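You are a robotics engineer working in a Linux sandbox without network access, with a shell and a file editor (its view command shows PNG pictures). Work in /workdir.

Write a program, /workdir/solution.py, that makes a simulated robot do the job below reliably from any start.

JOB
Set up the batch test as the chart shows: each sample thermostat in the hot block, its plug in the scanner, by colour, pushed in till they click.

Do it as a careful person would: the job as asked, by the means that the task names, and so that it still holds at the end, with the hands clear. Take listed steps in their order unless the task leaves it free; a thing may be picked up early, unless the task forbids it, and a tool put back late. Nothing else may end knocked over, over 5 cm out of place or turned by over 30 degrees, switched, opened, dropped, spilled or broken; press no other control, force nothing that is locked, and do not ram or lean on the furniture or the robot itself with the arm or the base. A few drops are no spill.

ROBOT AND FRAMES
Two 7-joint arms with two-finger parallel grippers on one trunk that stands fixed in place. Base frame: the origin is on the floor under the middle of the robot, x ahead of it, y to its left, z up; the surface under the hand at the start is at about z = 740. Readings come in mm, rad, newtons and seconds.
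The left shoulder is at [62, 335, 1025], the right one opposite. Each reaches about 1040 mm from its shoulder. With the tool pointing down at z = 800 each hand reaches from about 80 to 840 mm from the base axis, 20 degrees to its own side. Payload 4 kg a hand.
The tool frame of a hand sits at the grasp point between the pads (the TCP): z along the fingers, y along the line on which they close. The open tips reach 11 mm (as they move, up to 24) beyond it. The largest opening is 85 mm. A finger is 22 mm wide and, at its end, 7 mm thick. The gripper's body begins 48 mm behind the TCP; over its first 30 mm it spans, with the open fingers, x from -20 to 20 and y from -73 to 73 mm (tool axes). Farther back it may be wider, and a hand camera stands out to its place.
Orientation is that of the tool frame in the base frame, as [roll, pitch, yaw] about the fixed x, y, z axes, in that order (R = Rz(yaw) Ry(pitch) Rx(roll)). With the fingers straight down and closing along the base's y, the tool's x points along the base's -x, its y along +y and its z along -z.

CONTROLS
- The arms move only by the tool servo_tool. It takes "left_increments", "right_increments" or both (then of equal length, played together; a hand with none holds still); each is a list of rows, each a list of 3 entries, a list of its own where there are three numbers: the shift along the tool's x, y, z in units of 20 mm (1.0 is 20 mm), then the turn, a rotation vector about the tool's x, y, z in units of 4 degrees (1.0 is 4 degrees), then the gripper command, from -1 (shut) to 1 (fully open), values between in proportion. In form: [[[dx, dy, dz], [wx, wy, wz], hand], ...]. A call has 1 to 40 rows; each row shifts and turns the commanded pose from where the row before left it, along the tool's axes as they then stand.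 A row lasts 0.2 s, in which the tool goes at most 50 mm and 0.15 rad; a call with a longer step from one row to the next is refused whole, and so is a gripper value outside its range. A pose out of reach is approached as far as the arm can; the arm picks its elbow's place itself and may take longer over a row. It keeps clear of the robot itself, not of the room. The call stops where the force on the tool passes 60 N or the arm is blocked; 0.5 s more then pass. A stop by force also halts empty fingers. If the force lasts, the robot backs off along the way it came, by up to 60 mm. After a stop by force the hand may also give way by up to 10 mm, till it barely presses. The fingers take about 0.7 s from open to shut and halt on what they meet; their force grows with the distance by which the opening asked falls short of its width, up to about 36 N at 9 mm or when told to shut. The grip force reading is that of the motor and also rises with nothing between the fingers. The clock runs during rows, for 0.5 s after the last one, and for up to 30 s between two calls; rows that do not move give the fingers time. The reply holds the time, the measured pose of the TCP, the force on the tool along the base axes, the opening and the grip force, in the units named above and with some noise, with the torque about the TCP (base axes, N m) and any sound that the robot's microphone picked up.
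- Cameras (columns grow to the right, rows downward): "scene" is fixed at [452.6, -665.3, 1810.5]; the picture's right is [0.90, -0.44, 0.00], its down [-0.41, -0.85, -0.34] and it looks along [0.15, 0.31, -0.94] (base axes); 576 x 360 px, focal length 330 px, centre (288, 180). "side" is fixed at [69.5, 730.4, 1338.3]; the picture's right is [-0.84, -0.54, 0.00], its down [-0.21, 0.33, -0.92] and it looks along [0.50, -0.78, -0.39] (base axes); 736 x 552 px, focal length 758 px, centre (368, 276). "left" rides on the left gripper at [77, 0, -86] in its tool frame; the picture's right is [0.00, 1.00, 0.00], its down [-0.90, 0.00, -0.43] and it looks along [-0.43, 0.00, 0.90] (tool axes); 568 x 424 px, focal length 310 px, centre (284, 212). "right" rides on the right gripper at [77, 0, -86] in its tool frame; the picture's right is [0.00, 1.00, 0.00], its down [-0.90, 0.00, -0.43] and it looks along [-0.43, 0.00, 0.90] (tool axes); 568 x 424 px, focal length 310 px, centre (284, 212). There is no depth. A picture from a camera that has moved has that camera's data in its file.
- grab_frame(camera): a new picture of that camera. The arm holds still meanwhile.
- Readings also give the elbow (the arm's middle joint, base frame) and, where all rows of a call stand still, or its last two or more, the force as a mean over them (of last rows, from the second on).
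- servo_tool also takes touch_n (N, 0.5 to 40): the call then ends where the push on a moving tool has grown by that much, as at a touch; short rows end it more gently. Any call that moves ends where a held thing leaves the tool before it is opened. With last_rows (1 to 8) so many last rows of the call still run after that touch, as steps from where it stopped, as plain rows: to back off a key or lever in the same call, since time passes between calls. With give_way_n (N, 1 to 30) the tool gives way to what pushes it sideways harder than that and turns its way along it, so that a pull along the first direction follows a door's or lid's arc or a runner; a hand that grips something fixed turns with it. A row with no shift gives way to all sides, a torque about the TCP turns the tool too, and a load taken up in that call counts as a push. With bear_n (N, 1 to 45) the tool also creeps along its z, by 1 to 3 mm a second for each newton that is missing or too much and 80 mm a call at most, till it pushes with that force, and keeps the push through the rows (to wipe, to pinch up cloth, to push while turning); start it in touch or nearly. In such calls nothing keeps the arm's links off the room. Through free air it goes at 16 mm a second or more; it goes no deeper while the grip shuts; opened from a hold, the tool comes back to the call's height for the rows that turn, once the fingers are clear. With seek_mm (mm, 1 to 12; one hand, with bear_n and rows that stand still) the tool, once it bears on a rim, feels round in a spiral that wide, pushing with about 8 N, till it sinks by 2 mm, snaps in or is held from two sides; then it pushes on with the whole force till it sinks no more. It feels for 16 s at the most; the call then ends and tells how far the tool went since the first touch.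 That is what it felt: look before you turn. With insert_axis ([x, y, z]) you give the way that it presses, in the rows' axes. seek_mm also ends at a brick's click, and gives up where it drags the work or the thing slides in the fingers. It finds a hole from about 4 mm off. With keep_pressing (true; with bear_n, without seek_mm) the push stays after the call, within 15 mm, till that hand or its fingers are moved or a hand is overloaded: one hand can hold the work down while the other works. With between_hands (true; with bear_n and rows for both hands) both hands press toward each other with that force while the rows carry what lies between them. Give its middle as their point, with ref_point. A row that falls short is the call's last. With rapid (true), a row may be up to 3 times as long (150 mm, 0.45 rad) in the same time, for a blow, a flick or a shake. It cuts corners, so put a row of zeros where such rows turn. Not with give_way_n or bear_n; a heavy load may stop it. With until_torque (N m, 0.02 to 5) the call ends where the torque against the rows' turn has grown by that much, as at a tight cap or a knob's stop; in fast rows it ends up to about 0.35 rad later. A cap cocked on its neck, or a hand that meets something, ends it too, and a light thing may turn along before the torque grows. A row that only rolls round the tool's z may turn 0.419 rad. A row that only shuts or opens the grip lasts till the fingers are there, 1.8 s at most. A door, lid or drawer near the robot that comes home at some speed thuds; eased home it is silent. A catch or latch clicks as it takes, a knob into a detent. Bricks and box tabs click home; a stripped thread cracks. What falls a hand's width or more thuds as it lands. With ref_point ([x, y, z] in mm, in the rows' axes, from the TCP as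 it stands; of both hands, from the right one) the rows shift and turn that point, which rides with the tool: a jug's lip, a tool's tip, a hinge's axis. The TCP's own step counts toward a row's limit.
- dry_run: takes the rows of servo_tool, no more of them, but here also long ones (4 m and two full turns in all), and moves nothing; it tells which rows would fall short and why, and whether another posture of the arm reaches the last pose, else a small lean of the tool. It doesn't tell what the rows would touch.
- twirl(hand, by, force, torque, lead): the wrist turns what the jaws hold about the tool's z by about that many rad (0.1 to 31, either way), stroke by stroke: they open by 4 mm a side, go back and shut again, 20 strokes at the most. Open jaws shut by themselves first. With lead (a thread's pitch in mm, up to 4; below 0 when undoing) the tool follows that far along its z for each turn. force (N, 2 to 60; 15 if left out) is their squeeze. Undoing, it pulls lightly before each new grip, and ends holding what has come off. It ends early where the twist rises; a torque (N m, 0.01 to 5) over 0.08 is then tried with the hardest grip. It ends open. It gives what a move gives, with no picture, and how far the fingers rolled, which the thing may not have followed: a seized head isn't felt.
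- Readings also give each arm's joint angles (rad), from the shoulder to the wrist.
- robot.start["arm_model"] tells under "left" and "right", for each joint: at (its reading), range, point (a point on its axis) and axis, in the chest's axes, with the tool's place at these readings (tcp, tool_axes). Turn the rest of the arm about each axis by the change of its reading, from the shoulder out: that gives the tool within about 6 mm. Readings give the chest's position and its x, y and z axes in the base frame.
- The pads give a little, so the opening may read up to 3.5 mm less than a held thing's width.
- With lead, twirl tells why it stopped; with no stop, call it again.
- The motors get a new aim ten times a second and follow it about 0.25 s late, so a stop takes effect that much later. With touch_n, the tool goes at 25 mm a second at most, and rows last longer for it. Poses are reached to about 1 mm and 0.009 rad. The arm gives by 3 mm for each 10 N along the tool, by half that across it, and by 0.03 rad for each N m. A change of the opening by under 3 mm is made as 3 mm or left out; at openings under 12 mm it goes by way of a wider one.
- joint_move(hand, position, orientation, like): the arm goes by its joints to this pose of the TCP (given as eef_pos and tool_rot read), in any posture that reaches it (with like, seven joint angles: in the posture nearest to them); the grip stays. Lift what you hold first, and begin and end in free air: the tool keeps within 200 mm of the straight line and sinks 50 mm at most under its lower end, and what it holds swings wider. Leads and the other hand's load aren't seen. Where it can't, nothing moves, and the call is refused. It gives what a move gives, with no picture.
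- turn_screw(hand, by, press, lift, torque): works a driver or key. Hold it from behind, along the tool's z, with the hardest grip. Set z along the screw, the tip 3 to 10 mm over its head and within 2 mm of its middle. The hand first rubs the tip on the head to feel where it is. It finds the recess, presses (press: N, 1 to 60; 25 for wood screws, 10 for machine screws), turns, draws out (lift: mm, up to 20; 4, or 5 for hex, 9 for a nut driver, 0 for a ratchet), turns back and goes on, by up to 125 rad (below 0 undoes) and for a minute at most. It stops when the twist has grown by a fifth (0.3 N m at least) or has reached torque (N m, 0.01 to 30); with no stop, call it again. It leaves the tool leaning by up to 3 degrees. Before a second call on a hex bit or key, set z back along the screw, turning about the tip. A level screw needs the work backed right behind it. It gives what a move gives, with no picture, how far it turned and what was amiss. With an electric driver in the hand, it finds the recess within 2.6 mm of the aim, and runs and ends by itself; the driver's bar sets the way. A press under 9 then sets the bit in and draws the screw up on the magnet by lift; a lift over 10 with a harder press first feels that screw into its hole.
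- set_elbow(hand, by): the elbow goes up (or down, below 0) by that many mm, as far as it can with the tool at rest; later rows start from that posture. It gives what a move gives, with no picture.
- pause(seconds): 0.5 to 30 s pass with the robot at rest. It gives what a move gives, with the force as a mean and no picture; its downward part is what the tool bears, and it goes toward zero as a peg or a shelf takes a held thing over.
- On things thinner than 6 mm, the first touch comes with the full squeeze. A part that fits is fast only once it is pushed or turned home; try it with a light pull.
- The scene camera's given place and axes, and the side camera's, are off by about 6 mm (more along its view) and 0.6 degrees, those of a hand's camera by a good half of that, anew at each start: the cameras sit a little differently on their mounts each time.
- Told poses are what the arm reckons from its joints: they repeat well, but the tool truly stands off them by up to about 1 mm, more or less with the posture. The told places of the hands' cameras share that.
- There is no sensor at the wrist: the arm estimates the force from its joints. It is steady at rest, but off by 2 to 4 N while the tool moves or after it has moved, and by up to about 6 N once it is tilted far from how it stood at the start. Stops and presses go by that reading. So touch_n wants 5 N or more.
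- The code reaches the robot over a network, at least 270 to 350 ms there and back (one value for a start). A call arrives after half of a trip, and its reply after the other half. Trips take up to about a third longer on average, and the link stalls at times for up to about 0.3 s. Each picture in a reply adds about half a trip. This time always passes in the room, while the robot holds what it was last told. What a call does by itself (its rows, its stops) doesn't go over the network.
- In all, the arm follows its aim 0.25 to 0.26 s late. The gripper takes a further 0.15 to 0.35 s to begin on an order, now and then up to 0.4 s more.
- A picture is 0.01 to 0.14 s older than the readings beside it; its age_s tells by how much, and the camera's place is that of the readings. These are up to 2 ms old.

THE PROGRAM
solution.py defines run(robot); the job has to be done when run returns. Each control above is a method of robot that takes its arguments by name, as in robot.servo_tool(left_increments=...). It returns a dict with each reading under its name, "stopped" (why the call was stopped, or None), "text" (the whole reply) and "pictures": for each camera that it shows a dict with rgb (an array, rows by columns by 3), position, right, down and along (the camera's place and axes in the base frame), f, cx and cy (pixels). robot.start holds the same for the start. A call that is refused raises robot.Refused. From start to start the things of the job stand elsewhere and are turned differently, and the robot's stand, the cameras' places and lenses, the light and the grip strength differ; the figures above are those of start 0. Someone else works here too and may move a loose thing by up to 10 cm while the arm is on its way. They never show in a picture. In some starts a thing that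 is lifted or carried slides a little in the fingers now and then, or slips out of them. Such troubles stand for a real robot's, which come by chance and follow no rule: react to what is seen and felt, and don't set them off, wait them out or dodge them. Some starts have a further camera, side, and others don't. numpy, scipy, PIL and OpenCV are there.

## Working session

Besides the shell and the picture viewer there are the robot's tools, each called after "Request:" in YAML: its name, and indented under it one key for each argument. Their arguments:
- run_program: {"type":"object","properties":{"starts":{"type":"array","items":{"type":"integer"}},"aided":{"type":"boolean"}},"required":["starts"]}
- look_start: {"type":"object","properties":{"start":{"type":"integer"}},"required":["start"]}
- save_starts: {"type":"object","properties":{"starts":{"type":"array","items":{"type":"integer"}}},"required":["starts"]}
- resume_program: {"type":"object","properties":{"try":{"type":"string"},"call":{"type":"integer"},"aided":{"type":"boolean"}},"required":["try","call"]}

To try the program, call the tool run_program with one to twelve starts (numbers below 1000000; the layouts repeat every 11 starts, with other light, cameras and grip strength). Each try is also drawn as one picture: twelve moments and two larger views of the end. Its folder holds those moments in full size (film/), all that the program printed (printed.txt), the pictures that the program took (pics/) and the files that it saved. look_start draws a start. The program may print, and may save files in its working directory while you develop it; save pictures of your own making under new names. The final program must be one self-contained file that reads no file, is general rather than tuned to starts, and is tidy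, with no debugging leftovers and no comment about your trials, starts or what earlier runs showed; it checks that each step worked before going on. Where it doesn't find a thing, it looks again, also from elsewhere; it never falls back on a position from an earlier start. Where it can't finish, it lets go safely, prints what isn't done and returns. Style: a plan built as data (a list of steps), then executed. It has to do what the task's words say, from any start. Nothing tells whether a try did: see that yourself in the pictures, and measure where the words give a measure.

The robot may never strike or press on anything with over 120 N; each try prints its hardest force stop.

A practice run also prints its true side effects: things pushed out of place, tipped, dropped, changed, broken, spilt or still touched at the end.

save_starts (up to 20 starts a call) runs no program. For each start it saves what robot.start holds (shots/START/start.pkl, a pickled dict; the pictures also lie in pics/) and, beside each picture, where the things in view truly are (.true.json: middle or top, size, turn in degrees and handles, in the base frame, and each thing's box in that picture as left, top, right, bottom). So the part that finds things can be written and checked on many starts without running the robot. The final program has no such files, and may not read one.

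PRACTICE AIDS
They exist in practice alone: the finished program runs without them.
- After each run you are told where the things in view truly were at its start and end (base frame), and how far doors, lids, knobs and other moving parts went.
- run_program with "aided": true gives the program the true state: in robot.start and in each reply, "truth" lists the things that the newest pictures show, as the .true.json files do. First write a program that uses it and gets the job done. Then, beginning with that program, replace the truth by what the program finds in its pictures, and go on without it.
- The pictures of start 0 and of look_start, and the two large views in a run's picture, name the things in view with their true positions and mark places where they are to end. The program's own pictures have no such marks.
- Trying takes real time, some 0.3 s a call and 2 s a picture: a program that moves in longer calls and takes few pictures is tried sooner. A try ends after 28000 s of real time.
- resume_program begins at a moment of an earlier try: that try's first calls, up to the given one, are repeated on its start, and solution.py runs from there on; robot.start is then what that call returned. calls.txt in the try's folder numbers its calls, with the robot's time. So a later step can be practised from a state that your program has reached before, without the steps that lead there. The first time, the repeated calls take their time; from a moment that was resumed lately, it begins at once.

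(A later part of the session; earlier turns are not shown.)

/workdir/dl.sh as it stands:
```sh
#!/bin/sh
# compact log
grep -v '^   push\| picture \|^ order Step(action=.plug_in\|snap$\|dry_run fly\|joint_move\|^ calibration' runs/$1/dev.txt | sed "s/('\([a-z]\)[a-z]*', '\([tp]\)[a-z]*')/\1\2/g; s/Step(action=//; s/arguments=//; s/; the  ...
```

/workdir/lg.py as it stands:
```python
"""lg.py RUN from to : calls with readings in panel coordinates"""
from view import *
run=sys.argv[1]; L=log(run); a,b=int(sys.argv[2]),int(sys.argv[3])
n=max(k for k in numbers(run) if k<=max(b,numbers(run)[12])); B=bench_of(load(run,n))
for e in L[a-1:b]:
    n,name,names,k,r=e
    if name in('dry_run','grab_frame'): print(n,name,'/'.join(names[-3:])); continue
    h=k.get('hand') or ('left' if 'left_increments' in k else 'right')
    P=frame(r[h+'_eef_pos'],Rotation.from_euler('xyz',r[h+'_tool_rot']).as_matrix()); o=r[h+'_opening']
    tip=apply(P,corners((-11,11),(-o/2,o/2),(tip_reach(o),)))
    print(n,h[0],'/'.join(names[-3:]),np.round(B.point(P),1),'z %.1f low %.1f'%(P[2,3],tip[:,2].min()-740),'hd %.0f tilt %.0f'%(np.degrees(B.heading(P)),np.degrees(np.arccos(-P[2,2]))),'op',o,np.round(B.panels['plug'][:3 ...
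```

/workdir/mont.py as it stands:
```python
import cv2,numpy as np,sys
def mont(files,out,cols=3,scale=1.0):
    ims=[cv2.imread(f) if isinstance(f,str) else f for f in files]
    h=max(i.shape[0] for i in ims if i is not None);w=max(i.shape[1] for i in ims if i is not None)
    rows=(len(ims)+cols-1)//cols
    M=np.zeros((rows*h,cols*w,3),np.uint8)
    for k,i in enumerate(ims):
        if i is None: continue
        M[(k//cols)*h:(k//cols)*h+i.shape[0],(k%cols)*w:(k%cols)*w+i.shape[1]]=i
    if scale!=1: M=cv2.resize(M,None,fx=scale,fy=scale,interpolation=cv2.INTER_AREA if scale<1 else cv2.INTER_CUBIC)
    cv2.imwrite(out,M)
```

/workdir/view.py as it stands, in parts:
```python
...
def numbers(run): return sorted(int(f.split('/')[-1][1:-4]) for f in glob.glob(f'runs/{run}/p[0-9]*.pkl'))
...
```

Request:
run_program:
  starts: [0,1,2,3,4,5,6,7,8,9,10]

```text
start 0: the program ran to its end; ended at 656 s after 444 calls; force stops 0; side effects: none; picture: runs/019_start0/film.png
truly, at the start (base frame, mm): red test lead middle [530.0, 28.0, 741.0]; red sample thermostat middle [646.0, 3.0, 745.0], turned -113.0 degrees; red test plug middle [627.0, -37.0, 745.0], turned -113.0 degrees; orange test lead middle [685.0, -290.0, 742.0]; orange sample thermostat middle [691.0, -64.0, 745.0], turned -2.0 degrees; orange test plug middle [679.0, -515.0, 745.0], turned 178.0 degrees; yellow test lead middle [705.0, -2.0, 742.0]; yellow sample thermostat middle [819.0, 13.0, 745.0], turned -93.0 degrees; yellow test plug middle [815.0, -31.0, 745.0], turned -93.0 degrees; green test lead middle [596.0, -808.0, 742.0]; green sample thermostat middle [674.0, -718.0, 745.0], turned -51.0 degrees; green test plug middle [699.0, -754.0, 745.0], turned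 -52.0 degrees; blue test lead middle [584.0, -337.0, 742.0]; blue sample thermostat middle [569.0, -112.0, 745.0], turned 4.0 degrees; blue test plug middle [599.0, -562.0, 745.0], turned -176.0 degrees; white test lead middle [564.0, -648.0, 742.0]
truly, at the end (base frame, mm): red test lead middle [660.0, -241.0, 768.0]; red sample thermostat middle [720.0, -90.0, 785.0], turned -90.0 degrees; red test plug middle [717.0, -380.0, 785.0], turned -90.0 degrees; orange test lead middle [670.0, -277.0, 754.0]; orange sample thermostat middle [720.0, -132.0, 785.0], turned -90.0 degrees; orange test plug middle [717.0, -418.0, 785.0], turned -90.0 degrees; yellow test lead middle [664.0, -324.0, 768.0]; yellow sample thermostat middle [720.0, -174.0, 785.0], turned -90.0 degrees; yellow test plug middle [717.0, -456.0, 785.0], turned -90.0 degrees; green test lead middle [637.0, -359.0, 759.0]; green sample thermostat middle [719.0, -216.0, 785.0], turned -90.0 degrees; green test plug middle [717.0, -494.0, 785.0], turned -90.0 degrees; blue test lead middle [632.0, -379.0, 754.0]; blue sample thermostat middle [720.0, -258.0, 785.0], turned -90.0 degrees; blue test plug middle [717.0, -532.0, 785.0], turned -90.0 degrees; white test lead middle [642.0, -436.0, 757.0]
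All twelve ends are plugged in.

start 1: the program ran to its end; ended at 760 s after 475 calls; force stops 0; side effects: none; picture: runs/019_start1/film.png
truly, at the start (base frame, mm): red test lead middle [515.0, 223.0, 740.0]; red sample thermostat middle [633.0, 240.0, 745.0], turned -92.0 degrees; red test plug middle [629.0, 197.0, 745.0], turned -92.0 degrees; orange test lead middle [688.0, -82.0, 742.0]; orange sample thermostat middle [681.0, 144.0, 745.0], turned 2.0 degrees; orange test plug middle [694.0, -307.0, 745.0], turned -178.0 degrees; yellow test lead middle [559.0, 350.0, 742.0]; yellow sample thermostat middle [673.0, 361.0, 745.0], turned -95.0 degrees; yellow test plug middle [667.0, 317.0, 745.0], turned -95.0 degrees; green test lead middle [646.0, -565.0, 742.0]; green sample thermostat middle [723.0, -475.0, 745.0], turned -51.0 degrees; green test plug middle [749.0, -510.0, 745.0], turned -51.0 degrees; blue test lead middle [591.0, -74.0, 742.0]; blue sample thermostat middle [625.0, 150.0, 745.0], turned -9.0 degrees; blue test plug middle [556.0, -297.0, 745.0], turned 171.0 degrees; white test lead middle [665.0, -428.0, 742.0]
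truly, at the end (base frame, mm): red test lead middle [642.0, 15.0, 759.0]; red sample thermostat middle [720.0, 160.0, 785.0], turned -90.0 degrees; red test plug middle [718.0, -130.0, 785.0], turned -90.0 degrees; orange test lead middle [657.0, -49.0, 753.0]; orange sample thermostat middle [720.0, 118.0, 785.0], turned -90.0 degrees; orange test plug middle [718.0, -168.0, 785.0], turned -90.0 degrees; yellow test lead middle [662.0, -68.0, 769.0]; yellow sample thermostat middle [720.0, 75.0, 785.0], turned -90.0 degrees; yellow test plug middle [717.0, -206.0, 785.0], turned -90.0 degrees; green test lead middle [655.0, -104.0, 770.0]; green sample thermostat middle [720.0, 34.0, 785.0], turned -90.0 degrees; green test plug middle [717.0, -244.0, 785.0], turned -90.0 degrees; blue test lead middle [633.0, -128.0, 753.0]; blue sample thermostat middle [720.0, -8.0, 785.0], turned -90.0 degrees; blue test plug middle [718.0, -282.0, 785.0], turned -90.0 degrees; white test lead middle [661.0, -181.0, 771.0]
plug_in orange thermostat: the fingers shut to 0.0 mm on it
All twelve ends are plugged in.

start 2: the program ran to its end; ended at 666 s after 418 calls; force stops 0; side effects: none; picture: runs/019_start2/film.png
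truly, at the start (base frame, mm): red test lead middle [589.0, -193.0, 742.0]; red sample thermostat middle [686.0, -262.0, 745.0], turned -136.0 degrees; red test plug middle [652.0, -291.0, 745.0], turned -136.0 degrees; orange test lead middle [402.0, -517.0, 742.0]; orange sample thermostat middle [582.0, -381.0, 745.0], turned -53.0 degrees; orange test plug middle [221.0, -653.0, 745.0], turned 127.0 degrees; yellow test lead middle [700.0, -199.0, 742.0]; yellow sample thermostat middle [762.0, -285.0, 745.0], turned -139.0 degrees; yellow test plug middle [727.0, -312.0, 745.0], turned -139.0 degrees; green test lead middle [47.0, -772.0, 742.0]; green sample thermostat middle [166.0, -774.0, 745.0], turned -101.0 degrees; green test plug middle [155.0, -816.0, 745.0], turned -102.0 degrees; blue test lead middle [387.0, -401.0, 742.0]; blue sample thermostat middle [520.0, -218.0, 745.0], turned -36.0 degrees; blue test plug middle [254.0, -583.0, 745.0], turned 144.0 degrees; white test lead middle [247.0, -796.0, 742.0]
truly, at the end (base frame, mm): red test lead middle [518.0, -429.0, 766.0]; red sample thermostat middle [658.0, -360.0, 785.0], turned -135.0 degrees; red test plug middle [451.0, -564.0, 785.0], turned -135.0 degrees; orange test lead middle [486.0, -469.0, 755.0]; orange sample thermostat middle [628.0, -390.0, 785.0], turned -135.0 degrees; orange test plug middle [424.0, -591.0, 785.0], turned -135.0 degrees; yellow test lead middle [465.0, -487.0, 765.0]; yellow sample thermostat middle [598.0, -420.0, 785.0], turned -135.0 degrees; yellow test plug middle [397.0, -618.0, 785.0], turned -135.0 degrees; green test lead middle [439.0, -513.0, 766.0]; green sample thermostat middle [568.0, -450.0, 785.0], turned -135.0 degrees; green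 test plug middle [370.0, -645.0, 785.0], turned -135.0 degrees; blue test lead middle [395.0, -505.0, 752.0]; blue sample thermostat middle [539.0, -479.0, 785.0], turned -135.0 degrees; blue test plug middle [343.0, -671.0, 785.0], turned -135.0 degrees; white test lead middle [378.0, -566.0, 763.0]
plug_in orange thermostat: the fingers shut to 26.7 mm on it
All twelve ends are plugged in.

start 3: the program ran to its end; ended at 664 s after 419 calls; force stops 0; side effects: none; picture: runs/019_start3/film.png
truly, at the start (base frame, mm): red test lead middle [802.0, -247.0, 742.0]; red sample thermostat middle [892.0, -329.0, 745.0], turned -153.0 degrees; red test plug middle [852.0, -347.0, 745.0], turned -153.0 degrees; orange test lead middle [491.0, -441.0, 742.0]; orange sample thermostat middle [648.0, -279.0, 745.0], turned -44.0 degrees; orange test plug middle [333.0, -603.0, 745.0], turned 136.0 degrees; yellow test lead middle [765.0, -139.0, 742.0]; yellow sample thermostat middle [843.0, -223.0, 745.0], turned -148.0 degrees; yellow test plug middle [805.0, -245.0, 745.0], turned -148.0 degrees; green test lead middle [208.0, -795.0, 742.0]; green sample thermostat middle [321.0, -832.0, 745.0], turned -118.0 degrees; green test plug middle [298.0, -869.0, 745.0], turned -118.0 degrees; blue test lead middle [435.0, -386.0, 742.0]; blue sample thermostat middle [610.0, -242.0, 745.0], turned -50.0 degrees; blue test plug middle [261.0, -529.0, 745.0], turned 129.0 degrees; white test lead middle [287.0, -652.0, 742.0]
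truly, at the end (base frame, mm): red test lead middle [650.0, -314.0, 759.0]; red sample thermostat middle [728.0, -290.0, 785.0], turned -135.0 degrees; red test plug middle [770.0, -271.0, 745.0], turned -78.0 degrees; orange test lead middle [540.0, -405.0, 756.0]; orange sample thermostat middle [699.0, -319.0, 785.0], turned -135.0 degrees; orange test plug middle [495.0, -520.0, 785.0], turned -135.0 degrees; yellow test lead middle [540.0, -402.0, 777.0]; yellow sample thermostat middle [669.0, -349.0, 785.0], turned -135.0 degrees; yellow test plug middle [468.0, -547.0, 785.0], turned -135.0 degrees; green test lead middle [499.0, -433.0, 765.0]; green sample thermostat middle [639.0, -379.0, 785.0], turned -135.0 degrees; green test plug middle [441.0, -574.0, 785.0], turned -135.0 degrees; blue test lead middle [467.0, -434.0, 753.0]; blue sample thermostat middle [610.0, -408.0, 785.0], turned -135.0 degrees; blue test plug middle [414.0, -601.0, 785.0], turned -135.0 degrees; white test lead middle [449.0, -495.0, 769.0]
plug_in red plug: no hand can get at it
plug_in red plug: no hand can get at it
plug_in red plug: no hand can get at it
plug_in red plug: no hand can get at it
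plug_in red plug: no hand can get at it
plug_in red plug: no hand can get at it
plug_in red plug: no hand can get at it
Not done: red plug

start 4: the program ran to its end; ended at 833 s after 504 calls; force stops 0; side effects: none; picture: runs/019_start4/film.png
truly, at the start (base frame, mm): red test lead middle [732.0, 305.0, 742.0]; red sample thermostat middle [830.0, 346.0, 745.0], turned -58.0 degrees; red test plug middle [852.0, 308.0, 745.0], turned -58.0 degrees; orange test lead middle [645.0, 6.0, 742.0]; orange sample thermostat middle [634.0, 228.0, 745.0], turned 0.0 degrees; orange test plug middle [660.0, -217.0, 745.0], turned -177.0 degrees; yellow test lead middle [624.0, 479.0, 742.0]; yellow sample thermostat middle [739.0, 477.0, 745.0], turned -102.0 degrees; yellow test plug middle [728.0, 435.0, 745.0], turned -102.0 degrees; green test lead middle [595.0, -422.0, 742.0]; green sample thermostat middle [706.0, -382.0, 745.0], turned -81.0 degrees; green test plug middle [711.0, -425.0, 745.0], turned -81.0 degrees; blue test lead middle [639.0, 7.0, 742.0]; blue sample thermostat middle [684.0, 229.0, 745.0], turned -12.0 degrees; blue test plug middle [591.0, -213.0, 745.0], turned 168.0 degrees; white test lead middle [663.0, -303.0, 742.0]
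truly, at the end (base frame, mm): red test lead middle [665.0, 111.0, 767.0]; red sample thermostat middle [720.0, 260.0, 785.0], turned -90.0 degrees; red test plug middle [718.0, -30.0, 785.0], turned -90.0 degrees; orange test lead middle [674.0, 62.0, 757.0]; orange sample thermostat middle [720.0, 218.0, 785.0], turned -91.0 degrees; orange test plug middle [717.0, -68.0, 785.0], turned 18.0 degrees; yellow test lead middle [670.0, 30.0, 762.0]; yellow sample thermostat middle [720.0, 175.0, 785.0], turned -90.0 degrees; yellow test plug middle [718.0, -106.0, 785.0], turned -90.0 degrees; green test lead middle [669.0, 3.0, 759.0]; green sample thermostat middle [720.0, 134.0, 785.0], turned -91.0 degrees; green test plug middle [718.0, -144.0, 785.0], turned -90.0 degrees; blue test lead middle [679.0, -25.0, 752.0]; blue sample thermostat middle [720.0, 92.0, 785.0], turned -90.0 degrees; blue test plug middle [717.0, -182.0, 785.0], turned -90.0 degrees; white test lead middle [674.0, -72.0, 758.0]
plug_in blue thermostat: the fingers shut to 0.0 mm on it
All twelve ends are plugged in.

start 5: the program ran to its end; ended at 638 s after 411 calls; force stops 0; side effects: none; picture: runs/019_start5/film.png
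truly, at the start (base frame, mm): red test lead middle [539.0, -195.0, 740.0]; red sample thermostat middle [643.0, -251.0, 746.0], turned -129.0 degrees; red test plug middle [615.0, -284.0, 745.0], turned -129.0 degrees; orange test lead middle [403.0, -466.0, 742.0]; orange sample thermostat middle [560.0, -304.0, 745.0], turned -44.0 degrees; orange test plug middle [246.0, -629.0, 745.0], turned 136.0 degrees; yellow test lead middle [723.0, -300.0, 742.0]; yellow sample thermostat middle [828.0, -347.0, 745.0], turned -125.0 degrees; yellow test plug middle [801.0, -382.0, 745.0], turned -125.0 degrees; green test lead middle [229.0, -821.0, 742.0]; green sample thermostat middle [318.0, -899.0, 745.0], turned -142.0 degrees; green test plug middle [282.0, -924.0, 745.0], turned -142.0 degrees; blue test lead middle [360.0, -446.0, 742.0]; blue sample thermostat middle [507.0, -273.0, 745.0], turned -40.0 degrees; blue test plug middle [214.0, -618.0, 745.0], turned 140.0 degrees; white test lead middle [185.0, -646.0, 742.0]
truly, at the end (base frame, mm): red test lead middle [499.0, -408.0, 758.0]; red sample thermostat middle [658.0, -361.0, 785.0], turned -135.0 degrees; red test plug middle [451.0, -564.0, 785.0], turned -135.0 degrees; orange test lead middle [462.0, -457.0, 755.0]; orange sample thermostat middle [628.0, -390.0, 785.0], turned -135.0 degrees; orange test plug middle [424.0, -591.0, 785.0], turned -135.0 degrees; yellow test lead middle [563.0, -354.0, 750.0]; yellow sample thermostat middle [598.0, -420.0, 785.0], turned -135.0 degrees; yellow test plug middle [708.0, -350.0, 745.0], turned -100.0 degrees; green test lead middle [429.0, -506.0, 772.0]; green sample thermostat middle [568.0, -450.0, 785.0], turned -135.0 degrees; green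 test plug middle [370.0, -645.0, 785.0], turned -135.0 degrees; blue test lead middle [384.0, -504.0, 753.0]; blue sample thermostat middle [539.0, -479.0, 785.0], turned -135.0 degrees; blue test plug middle [343.0, -671.0, 785.0], turned -135.0 degrees; white test lead middle [353.0, -552.0, 760.0]
plug_in yellow plug: no hand can get at it
plug_in yellow plug: no hand can get at it
plug_in yellow plug: no hand can get at it
plug_in yellow plug: no hand can get at it
plug_in yellow plug: no hand can get at it
plug_in yellow plug: no hand can get at it
plug_in yellow plug: no hand can get at it
Not done: yellow plug

start 6: the program ran to its end; ended at 652 s after 409 calls; force stops 0; side effects: none; picture: runs/019_start6/film.png
truly, at the start (base frame, mm): red test lead middle [714.0, 287.0, 742.0]; red sample thermostat middle [808.0, 359.0, 745.0], turned -64.0 degrees; red test plug middle [826.0, 319.0, 745.0], turned -64.0 degrees; orange test lead middle [627.0, -80.0, 742.0]; orange sample thermostat middle [618.0, 146.0, 745.0], turned 2.0 degrees; orange test plug middle [636.0, -305.0, 745.0], turned -178.0 degrees; yellow test lead middle [642.0, 267.0, 742.0]; yellow sample thermostat middle [725.0, 347.0, 745.0], turned -57.0 degrees; yellow test plug middle [747.0, 309.0, 745.0], turned -57.0 degrees; green test lead middle [672.0, -429.0, 742.0]; green sample thermostat middle [787.0, -408.0, 745.0], turned -125.0 degrees; green test plug middle [760.0, -443.0, 745.0], turned -125.0 degrees; blue test lead middle [556.0, -74.0, 742.0]; blue sample thermostat middle [569.0, 152.0, 745.0], turned -3.0 degrees; blue test plug middle [544.0, -299.0, 745.0], turned 177.0 degrees; white test lead middle [624.0, -359.0, 742.0]
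truly, at the end (base frame, mm): red test lead middle [670.0, 64.0, 766.0]; red sample thermostat middle [720.0, 209.0, 785.0], turned -90.0 degrees; red test plug middle [718.0, -80.0, 785.0], turned -90.0 degrees; orange test lead middle [673.0, 13.0, 754.0]; orange sample thermostat middle [720.0, 168.0, 785.0], turned -90.0 degrees; orange test plug middle [718.0, -118.0, 785.0], turned -90.0 degrees; yellow test lead middle [671.0, -20.0, 762.0]; yellow sample thermostat middle [720.0, 125.0, 785.0], turned -90.0 degrees; yellow test plug middle [717.0, -156.0, 786.0], turned -90.0 degrees; green test lead middle [660.0, -57.0, 763.0]; green sample thermostat middle [720.0, 84.0, 785.0], turned -90.0 degrees; green test plug middle [718.0, -194.0, 785.0], turned -90.0 degrees; blue test lead middle [628.0, -87.0, 753.0]; blue sample thermostat middle [720.0, 42.0, 785.0], turned -90.0 degrees; blue test plug middle [718.0, -232.0, 785.0], turned -90.0 degrees; white test lead middle [665.0, -132.0, 764.0]
All twelve ends are plugged in.

start 7: the program ran to its end; ended at 772 s after 473 calls; force stops 0; side effects: none; picture: runs/019_start7/film.png
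truly, at the start (base frame, mm): red test lead middle [583.0, 283.0, 749.0]; red sample thermostat middle [672.0, 303.0, 745.0], turned -76.0 degrees; red test plug middle [681.0, 260.0, 745.0], turned -76.0 degrees; orange test lead middle [609.0, -53.0, 742.0]; orange sample thermostat middle [611.0, 173.0, 745.0], turned 0.0 degrees; orange test plug middle [607.0, -278.0, 745.0], turned 179.0 degrees; yellow test lead middle [500.0, 254.0, 737.0]; yellow sample thermostat middle [608.0, 292.0, 745.0], turned -81.0 degrees; yellow test plug middle [612.0, 248.0, 745.0], turned -81.0 degrees; green test lead middle [769.0, -347.0, 742.0]; green sample thermostat middle [883.0, -378.0, 745.0], turned -116.0 degrees; green test plug middle [862.0, -416.0, 745.0], turned -116.0 degrees; blue test lead middle [540.0, -70.0, 742.0]; blue sample thermostat middle [555.0, 156.0, 745.0], turned -4.0 degrees; blue test plug middle [524.0, -295.0, 745.0], turned 176.0 degrees; white test lead middle [663.0, -459.0, 742.0]
truly, at the end (base frame, mm): red test lead middle [678.0, 39.0, 770.0]; red sample thermostat middle [719.0, 209.0, 785.0], turned -87.0 degrees; red test plug middle [718.0, -80.0, 785.0], turned -90.0 degrees; orange test lead middle [674.0, 18.0, 755.0]; orange sample thermostat middle [719.0, 168.0, 785.0], turned -92.0 degrees; orange test plug middle [718.0, -118.0, 785.0], turned -90.0 degrees; yellow test lead middle [663.0, -15.0, 759.0]; yellow sample thermostat middle [720.0, 126.0, 785.0], turned -90.0 degrees; yellow test plug middle [717.0, -156.0, 785.0], turned -90.0 degrees; green test lead middle [663.0, -60.0, 759.0]; green sample thermostat middle [720.0, 84.0, 785.0], turned -90.0 degrees; green test plug middle [718.0, -194.0,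 785.0], turned -90.0 degrees; blue test lead middle [630.0, -85.0, 752.0]; blue sample thermostat middle [720.0, 42.0, 785.0], turned -90.0 degrees; blue test plug middle [718.0, -232.0, 785.0], turned -90.0 degrees; white test lead middle [663.0, -133.0, 764.0]
plug_in red plug: carrying it: the hand fell short
plug_in red plug: carrying it: the hand fell short
All twelve ends are plugged in.

start 8: the program ran to its end; ended at 743 s after 489 calls; force stops 0; side effects: none; picture: runs/019_start8/film.png
truly, at the start (base frame, mm): red test lead middle [741.0, -212.0, 742.0]; red sample thermostat middle [842.0, -258.0, 745.0], turned -110.0 degrees; red test plug middle [825.0, -298.0, 745.0], turned -110.0 degrees; orange test lead middle [484.0, -419.0, 742.0]; orange sample thermostat middle [652.0, -271.0, 745.0], turned -46.0 degrees; orange test plug middle [330.0, -584.0, 745.0], turned 132.0 degrees; yellow test lead middle [946.0, -138.0, 742.0]; yellow sample thermostat middle [982.0, -247.0, 745.0], turned -172.0 degrees; yellow test plug middle [939.0, -251.0, 745.0], turned -172.0 degrees; green test lead middle [160.0, -622.0, 742.0]; green sample thermostat middle [258.0, -689.0, 745.0], turned -135.0 degrees; green test plug middle [226.0, -718.0, 745.0], turned -135.0 degrees; blue test lead middle [533.0, -371.0, 742.0]; blue sample thermostat middle [659.0, -185.0, 745.0], turned -35.0 degrees; blue test plug middle [408.0, -557.0, 745.0], turned 146.0 degrees; white test lead middle [275.0, -582.0, 742.0]
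truly, at the end (base frame, mm): red test lead middle [577.0, -362.0, 764.0]; red sample thermostat middle [728.0, -290.0, 785.0], turned -135.0 degrees; red test plug middle [522.0, -493.0, 785.0], turned -135.0 degrees; orange test lead middle [542.0, -398.0, 757.0]; orange sample thermostat middle [699.0, -319.0, 785.0], turned -135.0 degrees; orange test plug middle [495.0, -520.0, 785.0], turned -135.0 degrees; yellow test lead middle [521.0, -406.0, 768.0]; yellow sample thermostat middle [669.0, -349.0, 785.0], turned -135.0 degrees; yellow test plug middle [468.0, -547.0, 786.0], turned -135.0 degrees; green test lead middle [500.0, -434.0, 771.0]; green sample thermostat middle [639.0, -379.0, 785.0], turned -135.0 degrees; green test plug middle [441.0, -574.0, 785.0], turned -135.0 degrees; blue test lead middle [477.0, -430.0, 755.0]; blue sample thermostat middle [610.0, -408.0, 785.0], turned -135.0 degrees; blue test plug middle [414.0, -601.0, 785.0], turned -44.0 degrees; white test lead middle [450.0, -493.0, 770.0]
plug_in yellow thermostat: the fingers shut to 0.0 mm on it
plug_in yellow thermostat: the fingers shut to 0.0 mm on it
All twelve ends are plugged in.

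start 9: the program ran to its end; ended at 664 s after 417 calls; force stops 0; side effects: none; picture: runs/019_start9/film.png
truly, at the start (base frame, mm): red test lead middle [665.0, 351.0, 742.0]; red sample thermostat middle [783.0, 366.0, 745.0], turned -93.0 degrees; red test plug middle [778.0, 322.0, 745.0], turned -93.0 degrees; orange test lead middle [653.0, 62.0, 742.0]; orange sample thermostat middle [654.0, 288.0, 745.0], turned 0.0 degrees; orange test plug middle [651.0, -164.0, 745.0], turned 180.0 degrees; yellow test lead middle [578.0, 397.0, 742.0]; yellow sample thermostat middle [659.0, 479.0, 745.0], turned -56.0 degrees; yellow test plug middle [682.0, 441.0, 745.0], turned -56.0 degrees; green test lead middle [536.0, -381.0, 742.0]; green sample thermostat middle [655.0, -382.0, 745.0], turned -100.0 degrees; green test plug middle [643.0, -425.0, 745.0], turned -99.0 degrees; blue test lead middle [578.0, 14.0, 742.0]; blue sample thermostat middle [573.0, 240.0, 745.0], turned 1.0 degrees; blue test plug middle [582.0, -211.0, 745.0], turned -179.0 degrees; white test lead middle [526.0, -338.0, 742.0]
truly, at the end (base frame, mm): red test lead middle [669.0, 112.0, 768.0]; red sample thermostat middle [720.0, 259.0, 785.0], turned -90.0 degrees; red test plug middle [717.0, -31.0, 785.0], turned -88.0 degrees; orange test lead middle [634.0, 67.0, 753.0]; orange sample thermostat middle [720.0, 218.0, 785.0], turned -90.0 degrees; orange test plug middle [718.0, -68.0, 785.0], turned -90.0 degrees; yellow test lead middle [664.0, 33.0, 767.0]; yellow sample thermostat middle [720.0, 175.0, 785.0], turned -90.0 degrees; yellow test plug middle [718.0, -106.0, 785.0], turned -90.0 degrees; green test lead middle [658.0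, -3.0, 765.0]; green sample thermostat middle [720.0, 134.0, 785.0], turned -90.0 degrees; green test plug middle [718.0, -144.0, 785.0], turned -90.0 degrees; blue test lead middle [633.0, -28.0, 754.0]; blue sample thermostat middle [720.0, 92.0, 785.0], turned -90.0 degrees; blue test plug middle [718.0, -182.0, 785.0], turned -90.0 degrees; white test lead middle [640.0, -89.0, 759.0]
All twelve ends are plugged in.

start 10: the program ran to its end; ended at 648 s after 421 calls; force stops 0; side effects: none; picture: runs/019_start10/film.png
truly, at the start (base frame, mm): red test lead middle [757.0, 309.0, 742.0]; red sample thermostat middle [875.0, 324.0, 745.0], turned -93.0 degrees; red test plug middle [870.0, 280.0, 745.0], turned -94.0 degrees; orange test lead middle [618.0, -9.0, 742.0]; orange sample thermostat middle [611.0, 217.0, 745.0], turned 2.0 degrees; orange test plug middle [626.0, -235.0, 745.0], turned -178.0 degrees; yellow test lead middle [605.0, 427.0, 742.0]; yellow sample thermostat middle [720.0, 425.0, 745.0], turned -102.0 degrees; yellow test plug middle [709.0, 383.0, 745.0], turned -102.0 degrees; green test lead middle [570.0, -379.0, 742.0]; green sample thermostat middle [679.0, -425.0, 745.0], turned -124.0 degrees; green test plug middle [653.0, -461.0, 745.0], turned -124.0 degrees; blue test lead middle [593.0, -85.0, 742.0]; blue sample thermostat middle [577.0, 141.0, 745.0], turned 4.0 degrees; blue test plug middle [609.0, -310.0, 745.0], turned -176.0 degrees; white test lead middle [666.0, -309.0, 742.0]
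truly, at the end (base frame, mm): red test lead middle [669.0, 66.0, 766.0]; red sample thermostat middle [720.0, 209.0, 785.0], turned -90.0 degrees; red test plug middle [718.0, -80.0, 785.0], turned -90.0 degrees; orange test lead middle [646.0, 3.0, 753.0]; orange sample thermostat middle [720.0, 168.0, 785.0], turned -90.0 degrees; orange test plug middle [718.0, -118.0, 785.0], turned -90.0 degrees; yellow test lead middle [665.0, -19.0, 764.0]; yellow sample thermostat middle [720.0, 126.0, 785.0], turned -90.0 degrees; yellow test plug middle [718.0, -156.0, 785.0], turned -90.0 degrees; green test lead middle [660.0, -53.0, 765.0]; green sample thermostat middle [720.0, 84.0, 785.0], turned -90.0 degrees; green test plug middle [718.0, -194.0, 785.0], turned -90.0 degrees; blue test lead middle [628.0, -90.0, 753.0]; blue sample thermostat middle [720.0, 42.0, 785.0], turned -90.0 degrees; blue test plug middle [718.0, -232.0, 785.0], turned -90.0 degrees; white test lead middle [673.0, -139.0, 767.0]
All twelve ends are plugged in.
```

```bash
cd /workdir && cat > st.sh <<'EOF'
#!/bin/sh
# moves that were not plain, and troubles
for r in "$@"; do echo "== $r"; ./dl.sh $r 150 | grep -v "^ depths\|^ marks\|^ order\|pick_up\|in hand\|relaid None\|twelve\|opening \(27\|32\) cost [0-3]\.[0-9] route 0" | sed 's/ plan / /; s/right/R/; s/left/L/; s/heading/hd/; s/take_home/home/; s/opening/op/; s/ z [0-9]*$//; s/ home \(.*route [0-9.]*\).*/ home \1/' | uniq -c | sed 's/^ *1 //'; done
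EOF
chmod +x st.sh; ./st.sh 019_start1 019_start2 019_start3 019_start4 019_start5 019_start7 019_start8
```

```text
== 019_start1
 ot L home (-34+92j) hd 51 tilt 30 op 60 cost 9.3 route 0.03
plug_in orange thermostat: the fingers shut to 0.0 mm on it
 op R shift (-30-369j) hd 2 tilt 12 op 50 cost 0.5 route 1.37 [-78.-341.j]
 op R home (-24-336j) hd -44 tilt 30 op 48 cost 9.3 route 0.25
 rp R home (-89+142j) hd -5 tilt 25 op 21 cost 6.0 route 0.00
== 019_start2
 ot R home (-33+38j) hd 41 tilt 20 op 60 cost 7.3 route 0.00
plug_in orange thermostat: the fingers shut to 26.7 mm on it
 ot R shift (-41+36j) hd -10 tilt 12 op 50 cost 0.5 route 0.58 [-97.+63.j]
 yp R home (14+184j) hd -2 tilt 20 op 48 cost 7.3 route 0.05
== 019_start3
 op R home (-59-402j) hd -70 tilt 15 op 30 cost 8.2 route 0.00
 wt R shift (54-431j) hd 95 tilt 35 op 50 cost 4.4 route 0.73 [52.-494.j]
 rt R draw (57+208j) hd -0 tilt 25 op 24 cost 1.0 route 5.17 [-175.+258.j]
 pinched anew 1.3
 yt R home (36+231j) hd -12 tilt 45 op 32 cost 5.0 route 0.02
 .301 dry_run line_up R hand would fall short: row 1, 2 (row 1: joint 4 at its end (1 is at the shoulder); short by 50.0 mm and 0.105 rad; another
plug_in yellow thermostat: the R arm cannot get there: it found no way there; nothing moved
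 yt R shift (30+232j) hd 68 tilt 25 op 50 cost 1.1 route 1.40 [57.+226.j]
 .312 servo_tool R plug_in/perform/shift/relay/move 494.7 [846.0, -256.2, 775.3] 34.0 [-0.9, 0.9, 2.3] stopped in row 4 (right hand): the force on
 rp R draw (-44+102j) hd 150 tilt 10 op 34 cost 4.2 route 4.62 [-175.+252.j]
      3 free red plug: no hand can get at it
      9 plug_in red plug: no hand can get at it
Not done: red plug
== 019_start4
 bt R home (-31+72j) hd 37 tilt 25 op 60 cost 8.3 route 0.27
 .92 dry_run line_up R hand would fall short: row 2, 3, 4, 5 (row 2: joint 7 at its end (1 is at the shoulder); short by 31.0 mm and 0.367 rad; an
plug_in blue thermostat: the fingers shut to 0.0 mm on it
 bt L shift (-47+78j) hd 179 tilt 12 op 50 cost 0.5 route 1.64 [-150.+21.j]
 op L home (-53-375j) hd -48 tilt 30 op 48 cost 9.6 route 0.00
 op R shift (-60-379j) hd 3 tilt 12 op 50 cost 0.5 route 0.45 [-98.-377.j]
 rp L draw (-21+131j) hd -19 tilt 10 op 29 cost 1.8 route 2.81 [-70.+331.j]
 wt R draw (-55-434j) hd -3 tilt 10 op 24 cost 0.4 route 0.86 [-175.-434.j]
 wt R home (-49-435j) hd -1 tilt 20 op 26 cost 4.5 route 0.00
 yt L home (18+322j) hd -11 tilt 25 op 26 cost 6.0 route 0.00
 rp L home (47+201j) hd -1 tilt 20 op 36 cost 5.7 route 0.05
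== 019_start5
 wt R draw (-102-394j) hd 62 tilt 10 op 24 cost 0.9 route 1.12 [-105.-494.j]
 yp R shift (117+193j) hd 99 tilt 12 op 50 cost 1.0 route 0.56 [117.+223.j]
 yp R draw (-111+111j) hd -90 tilt 10 op 24 cost 1.2 route 3.26 [-140.+11.j]
 yp R draw (-85+113j) hd 67 tilt 10 op 24 cost 1.0 route 4.31 [-140.+13.j]
 yp R draw (-64+51j) hd -21 tilt 10 op 29 cost 5.6 route 19.94 [-105.-49.j]
      9 plug_in yellow plug: no hand can get at it
Not done: yellow plug
== 019_start7
 .205 dry_run line_up L hand would fall short: row 5, 6, 7 (row 5: joint 7 at its end (1 is at the shoulder); short by 254.0 mm and 0.349 rad; anot
 rp L home (-94+22j) hd 86 tilt 20 op 27 cost 6.0 route 0.00
 rp L home (-94+23j) hd 86 tilt 20 op 27 cost 8.2 route 0.00
 .277 servo_tool L plug_in/perform/home/put_down/move 454.7 [596.2, -28.7, 791.2] 13.2 [5.3, 13.3, 1.0] stopped in row 9 (left hand): the arm 
      2 plug_in red plug: carrying it: the hand fell short
 rp L shift (-107-120j) hd -50 tilt 12 op 50 cost 2.5 route 1.21 [-155.-46.j]
== 019_start8
 bp R shift (-40-317j) hd 9 tilt 12 op 50 cost 0.5 route 0.58 [-96.-343.j]
 wt R shift (4-428j) hd 60 tilt 35 op 50 cost 6.7 route 0.94 [37.-503.j]
 rp R draw (-38+147j) hd -0 tilt 10 op 24 cost 0.4 route 1.04 [-175.+146.j]
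 rp R home (-47+154j) hd 18 tilt 15 op 27 cost 9.8 route 0.00
 yt R draw (-22+414j) hd 56 tilt 40 op 24 cost 2.1 route 2.31 [-140.+214.j]
 yt R home (45+308j) hd 74 tilt 30 op 60 cost 13.3 route 0.00
plug_in yellow thermostat: the fingers shut to 0.0 mm on it
 yt R home (42+316j) hd 80 tilt 30 op 60 cost 9.3 route 0.00
plug_in yellow thermostat: the fingers shut to 0.0 mm on it
```

```bash
cd /workdir && grep -A1 "yellow', 'plug') plan\|yellow', 'thermostat') plan" runs/019_start5/dev.txt | cut -c1-150 | grep -v "^--"; grep "relay/look" runs/019_start5/dev.txt | cut -c1-50;  grep "relay/look" runs/019_start3/dev.txt | cut -c1-50
```

```text
  ('yellow', 'thermostat') plan right take_home (109+236j) heading 11 tilt 20 opening 32 cost 0.0 route 0.00 [  52.+241.j -120.+256.j -120. +21.j] z 1
   .285 picture right plug_in/line_up/confirm/picture_from None
  ('yellow', 'plug') plan right shift (117+193j) heading 99 tilt 12 opening 50 cost 1.0 route 0.56 [117.+223.j] z 26
   .312 picture right plug_in/line_up/confirm/picture_from None
  ('yellow', 'plug') plan right draw (-111+111j) heading -90 tilt 10 opening 24 cost 1.2 route 3.26 [-140.+11.j] z 18
   .315 picture right plug_in/line_up/confirm/picture_from None
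  ('yellow', 'plug') plan right draw (-85+113j) heading 67 tilt 10 opening 24 cost 1.0 route 4.31 [-140.+13.j] z 18
   .316 dry_run fly right hand would fall short: row 1, 2, 3 (row 1: joint 6, 7 at its end (1 is at the shoulder); short by 8.0 mm and 0.803 rad; anot
  ('yellow', 'plug') plan right draw (-64+51j) heading -21 tilt 10 opening 29 cost 5.6 route 19.94 [-105.-49.j] z 18
   .338 picture right plug_in/line_up/confirm/picture_from None
```

```bash
cd /workdir && python lg.py 019_start5 320 334 | cut -c1-150; python view.py 019_start5 312 315 $(python -c "
from view import *
print(*[n for n in numbers('019_start5') if 315<n<=338][-4:])")
```

```text
320 grab_frame confirm/picture_from/picture
321 dry_run plug_in/line_up/can_follow
322 dry_run plug_in/line_up/can_follow
323 r shut_on/set_opening/move (-84.1+113.7j) z 849.2 low 83.5 hd 67 tilt 10 op 24.8 [1.  1.1 0.1]  
324 r shut_on/come_down/move (-87.6+108.2j) z 781.2 low 15.5 hd 67 tilt 10 op 24.3 [0.6 0.9 0.1]  
325 r shut_on/come_down/move (-87.3+108.7j) z 767.7 low 2.0 hd 67 tilt 10 op 24.8 [-0.1 -0.8  6.4]  
326 r shut_on/come_down/move (-86.9+108.3j) z 766.6 low 0.9 hd 66 tilt 10 op 25.1 [ 0.1 -2.6 10.9]  
327 r shut_on/come_down/move (-86.4+108.4j) z 766.2 low 0.6 hd 67 tilt 10 op 25.7 [ 0.7 -2.8 13. ]  
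328 r shut_on/set_opening/move (-82.5+108.2j) z 766.9 low 1.0 hd 67 tilt 10 op 1.9 [ 5.4 -2.8 14. ]  
329 r draw/relay/move (-140.4+14.5j) z 776.3 low 10.5 hd 45 tilt 10 op 1.6 [-0.3  1.8 -0.3]  
330 r draw/relay/move (-131.5+27.2j) z 767.6 low 1.8 hd 45 tilt 10 op 1.6 [-0.3 -0.3  1.5]  
331 r let_go/set_opening/move (-131.7+27.5j) z 767.5 low 1.5 hd 45 tilt 10 op 15.7 [-0.4  0.8  2. ]  
332 r relay/let_go/move (-133.3+25.1j) z 842.2 low 76.2 hd 45 tilt 10 op 15.7 [-1.  -0.  -0.7]  
333 dry_run travel/fly/can_follow
334 r travel/fly/move (-22.6+150j) z 912.5 low 158.3 hd 0 tilt 20 op 85.3 [ 0.1  1.6 -1.5]  
```

View /workdir/v/a.png

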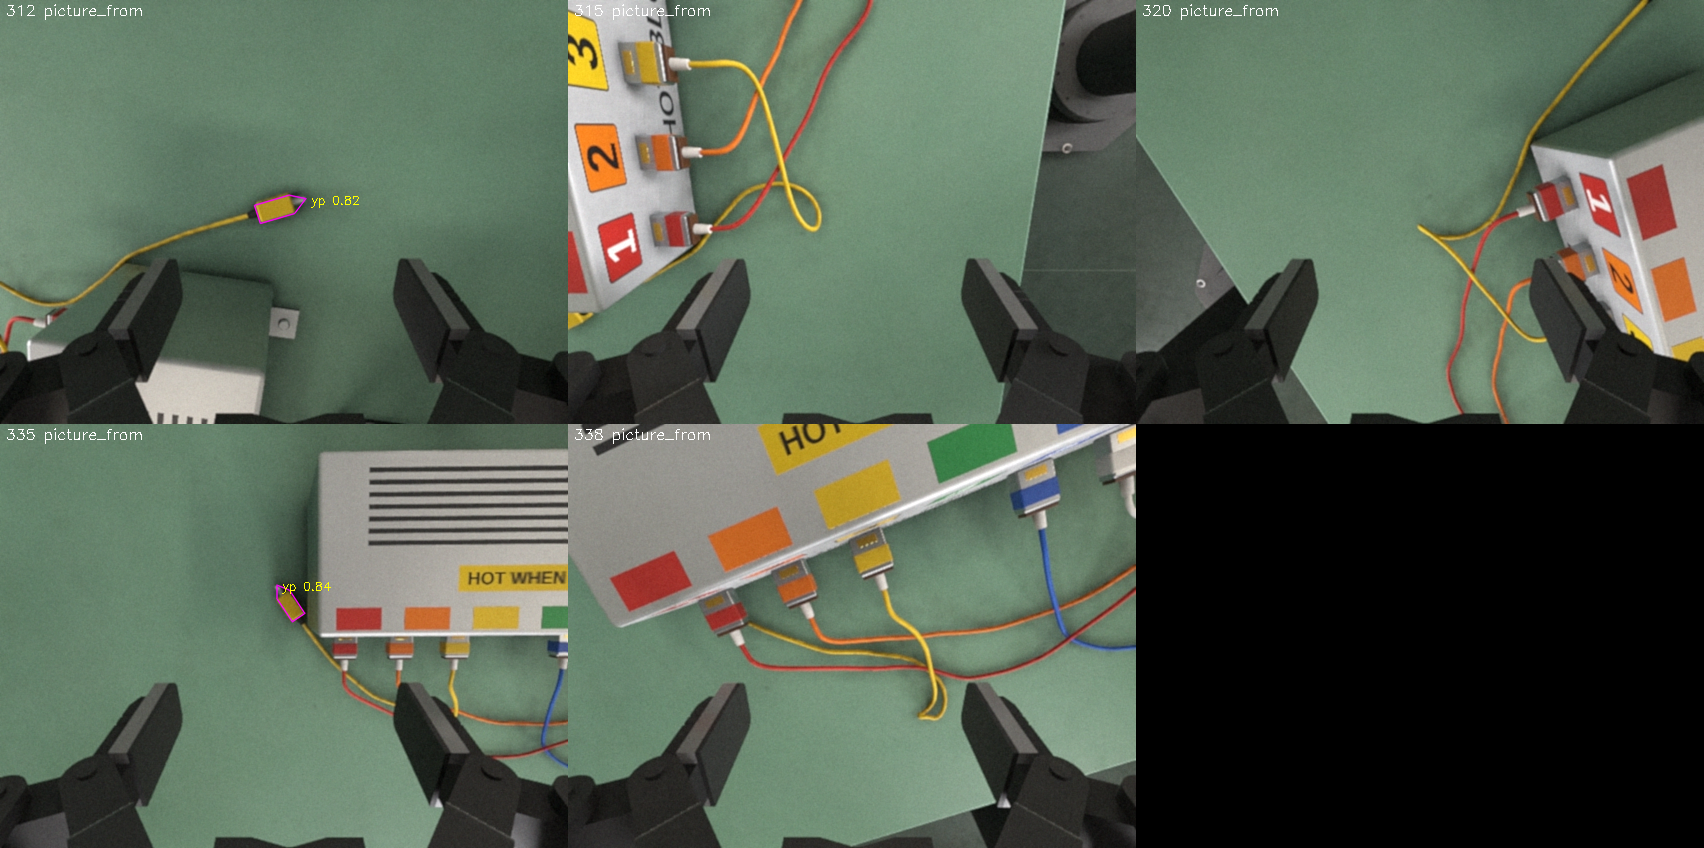

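```bash
cd /workdir && grep -v "  push" runs/019_start3/dev.txt | grep -A3 "red', '[a-z]*') plan" | grep "plan\|picture" | cut -c1-140; python view.py 019_start3 $(grep -v "  push" runs/019_start3/dev.txt | grep -A4 "red', '[a-z]*') plan" | grep "picture" | grep -v carry | sed 's/ *\.\([0-9]*\) .*/\1/' | head -6)
```

```text
  ('red', 'thermostat') plan right draw (57+208j) heading -0 tilt 25 opening 24 cost 1.0 route 5.17 [-175.+258.j] z 18
   .279 picture right free/line_up/confirm/picture_from None
  ('red', 'plug') plan right draw (-44+102j) heading 150 tilt 10 opening 34 cost 4.2 route 4.62 [-175.+252.j] z 18
   .376 picture right free/line_up/confirm/picture_from None
  ('red', 'thermostat') plan right take_home (-134-35j) heading 87 tilt 20 opening 32 cost 0.0 route 0.00 [-70.+105.j -50.+105.j] z 62
   .379 picture right plug_in/line_up/confirm/picture_from None
   .388 picture right plug_in/perform/take_home/carry None
```

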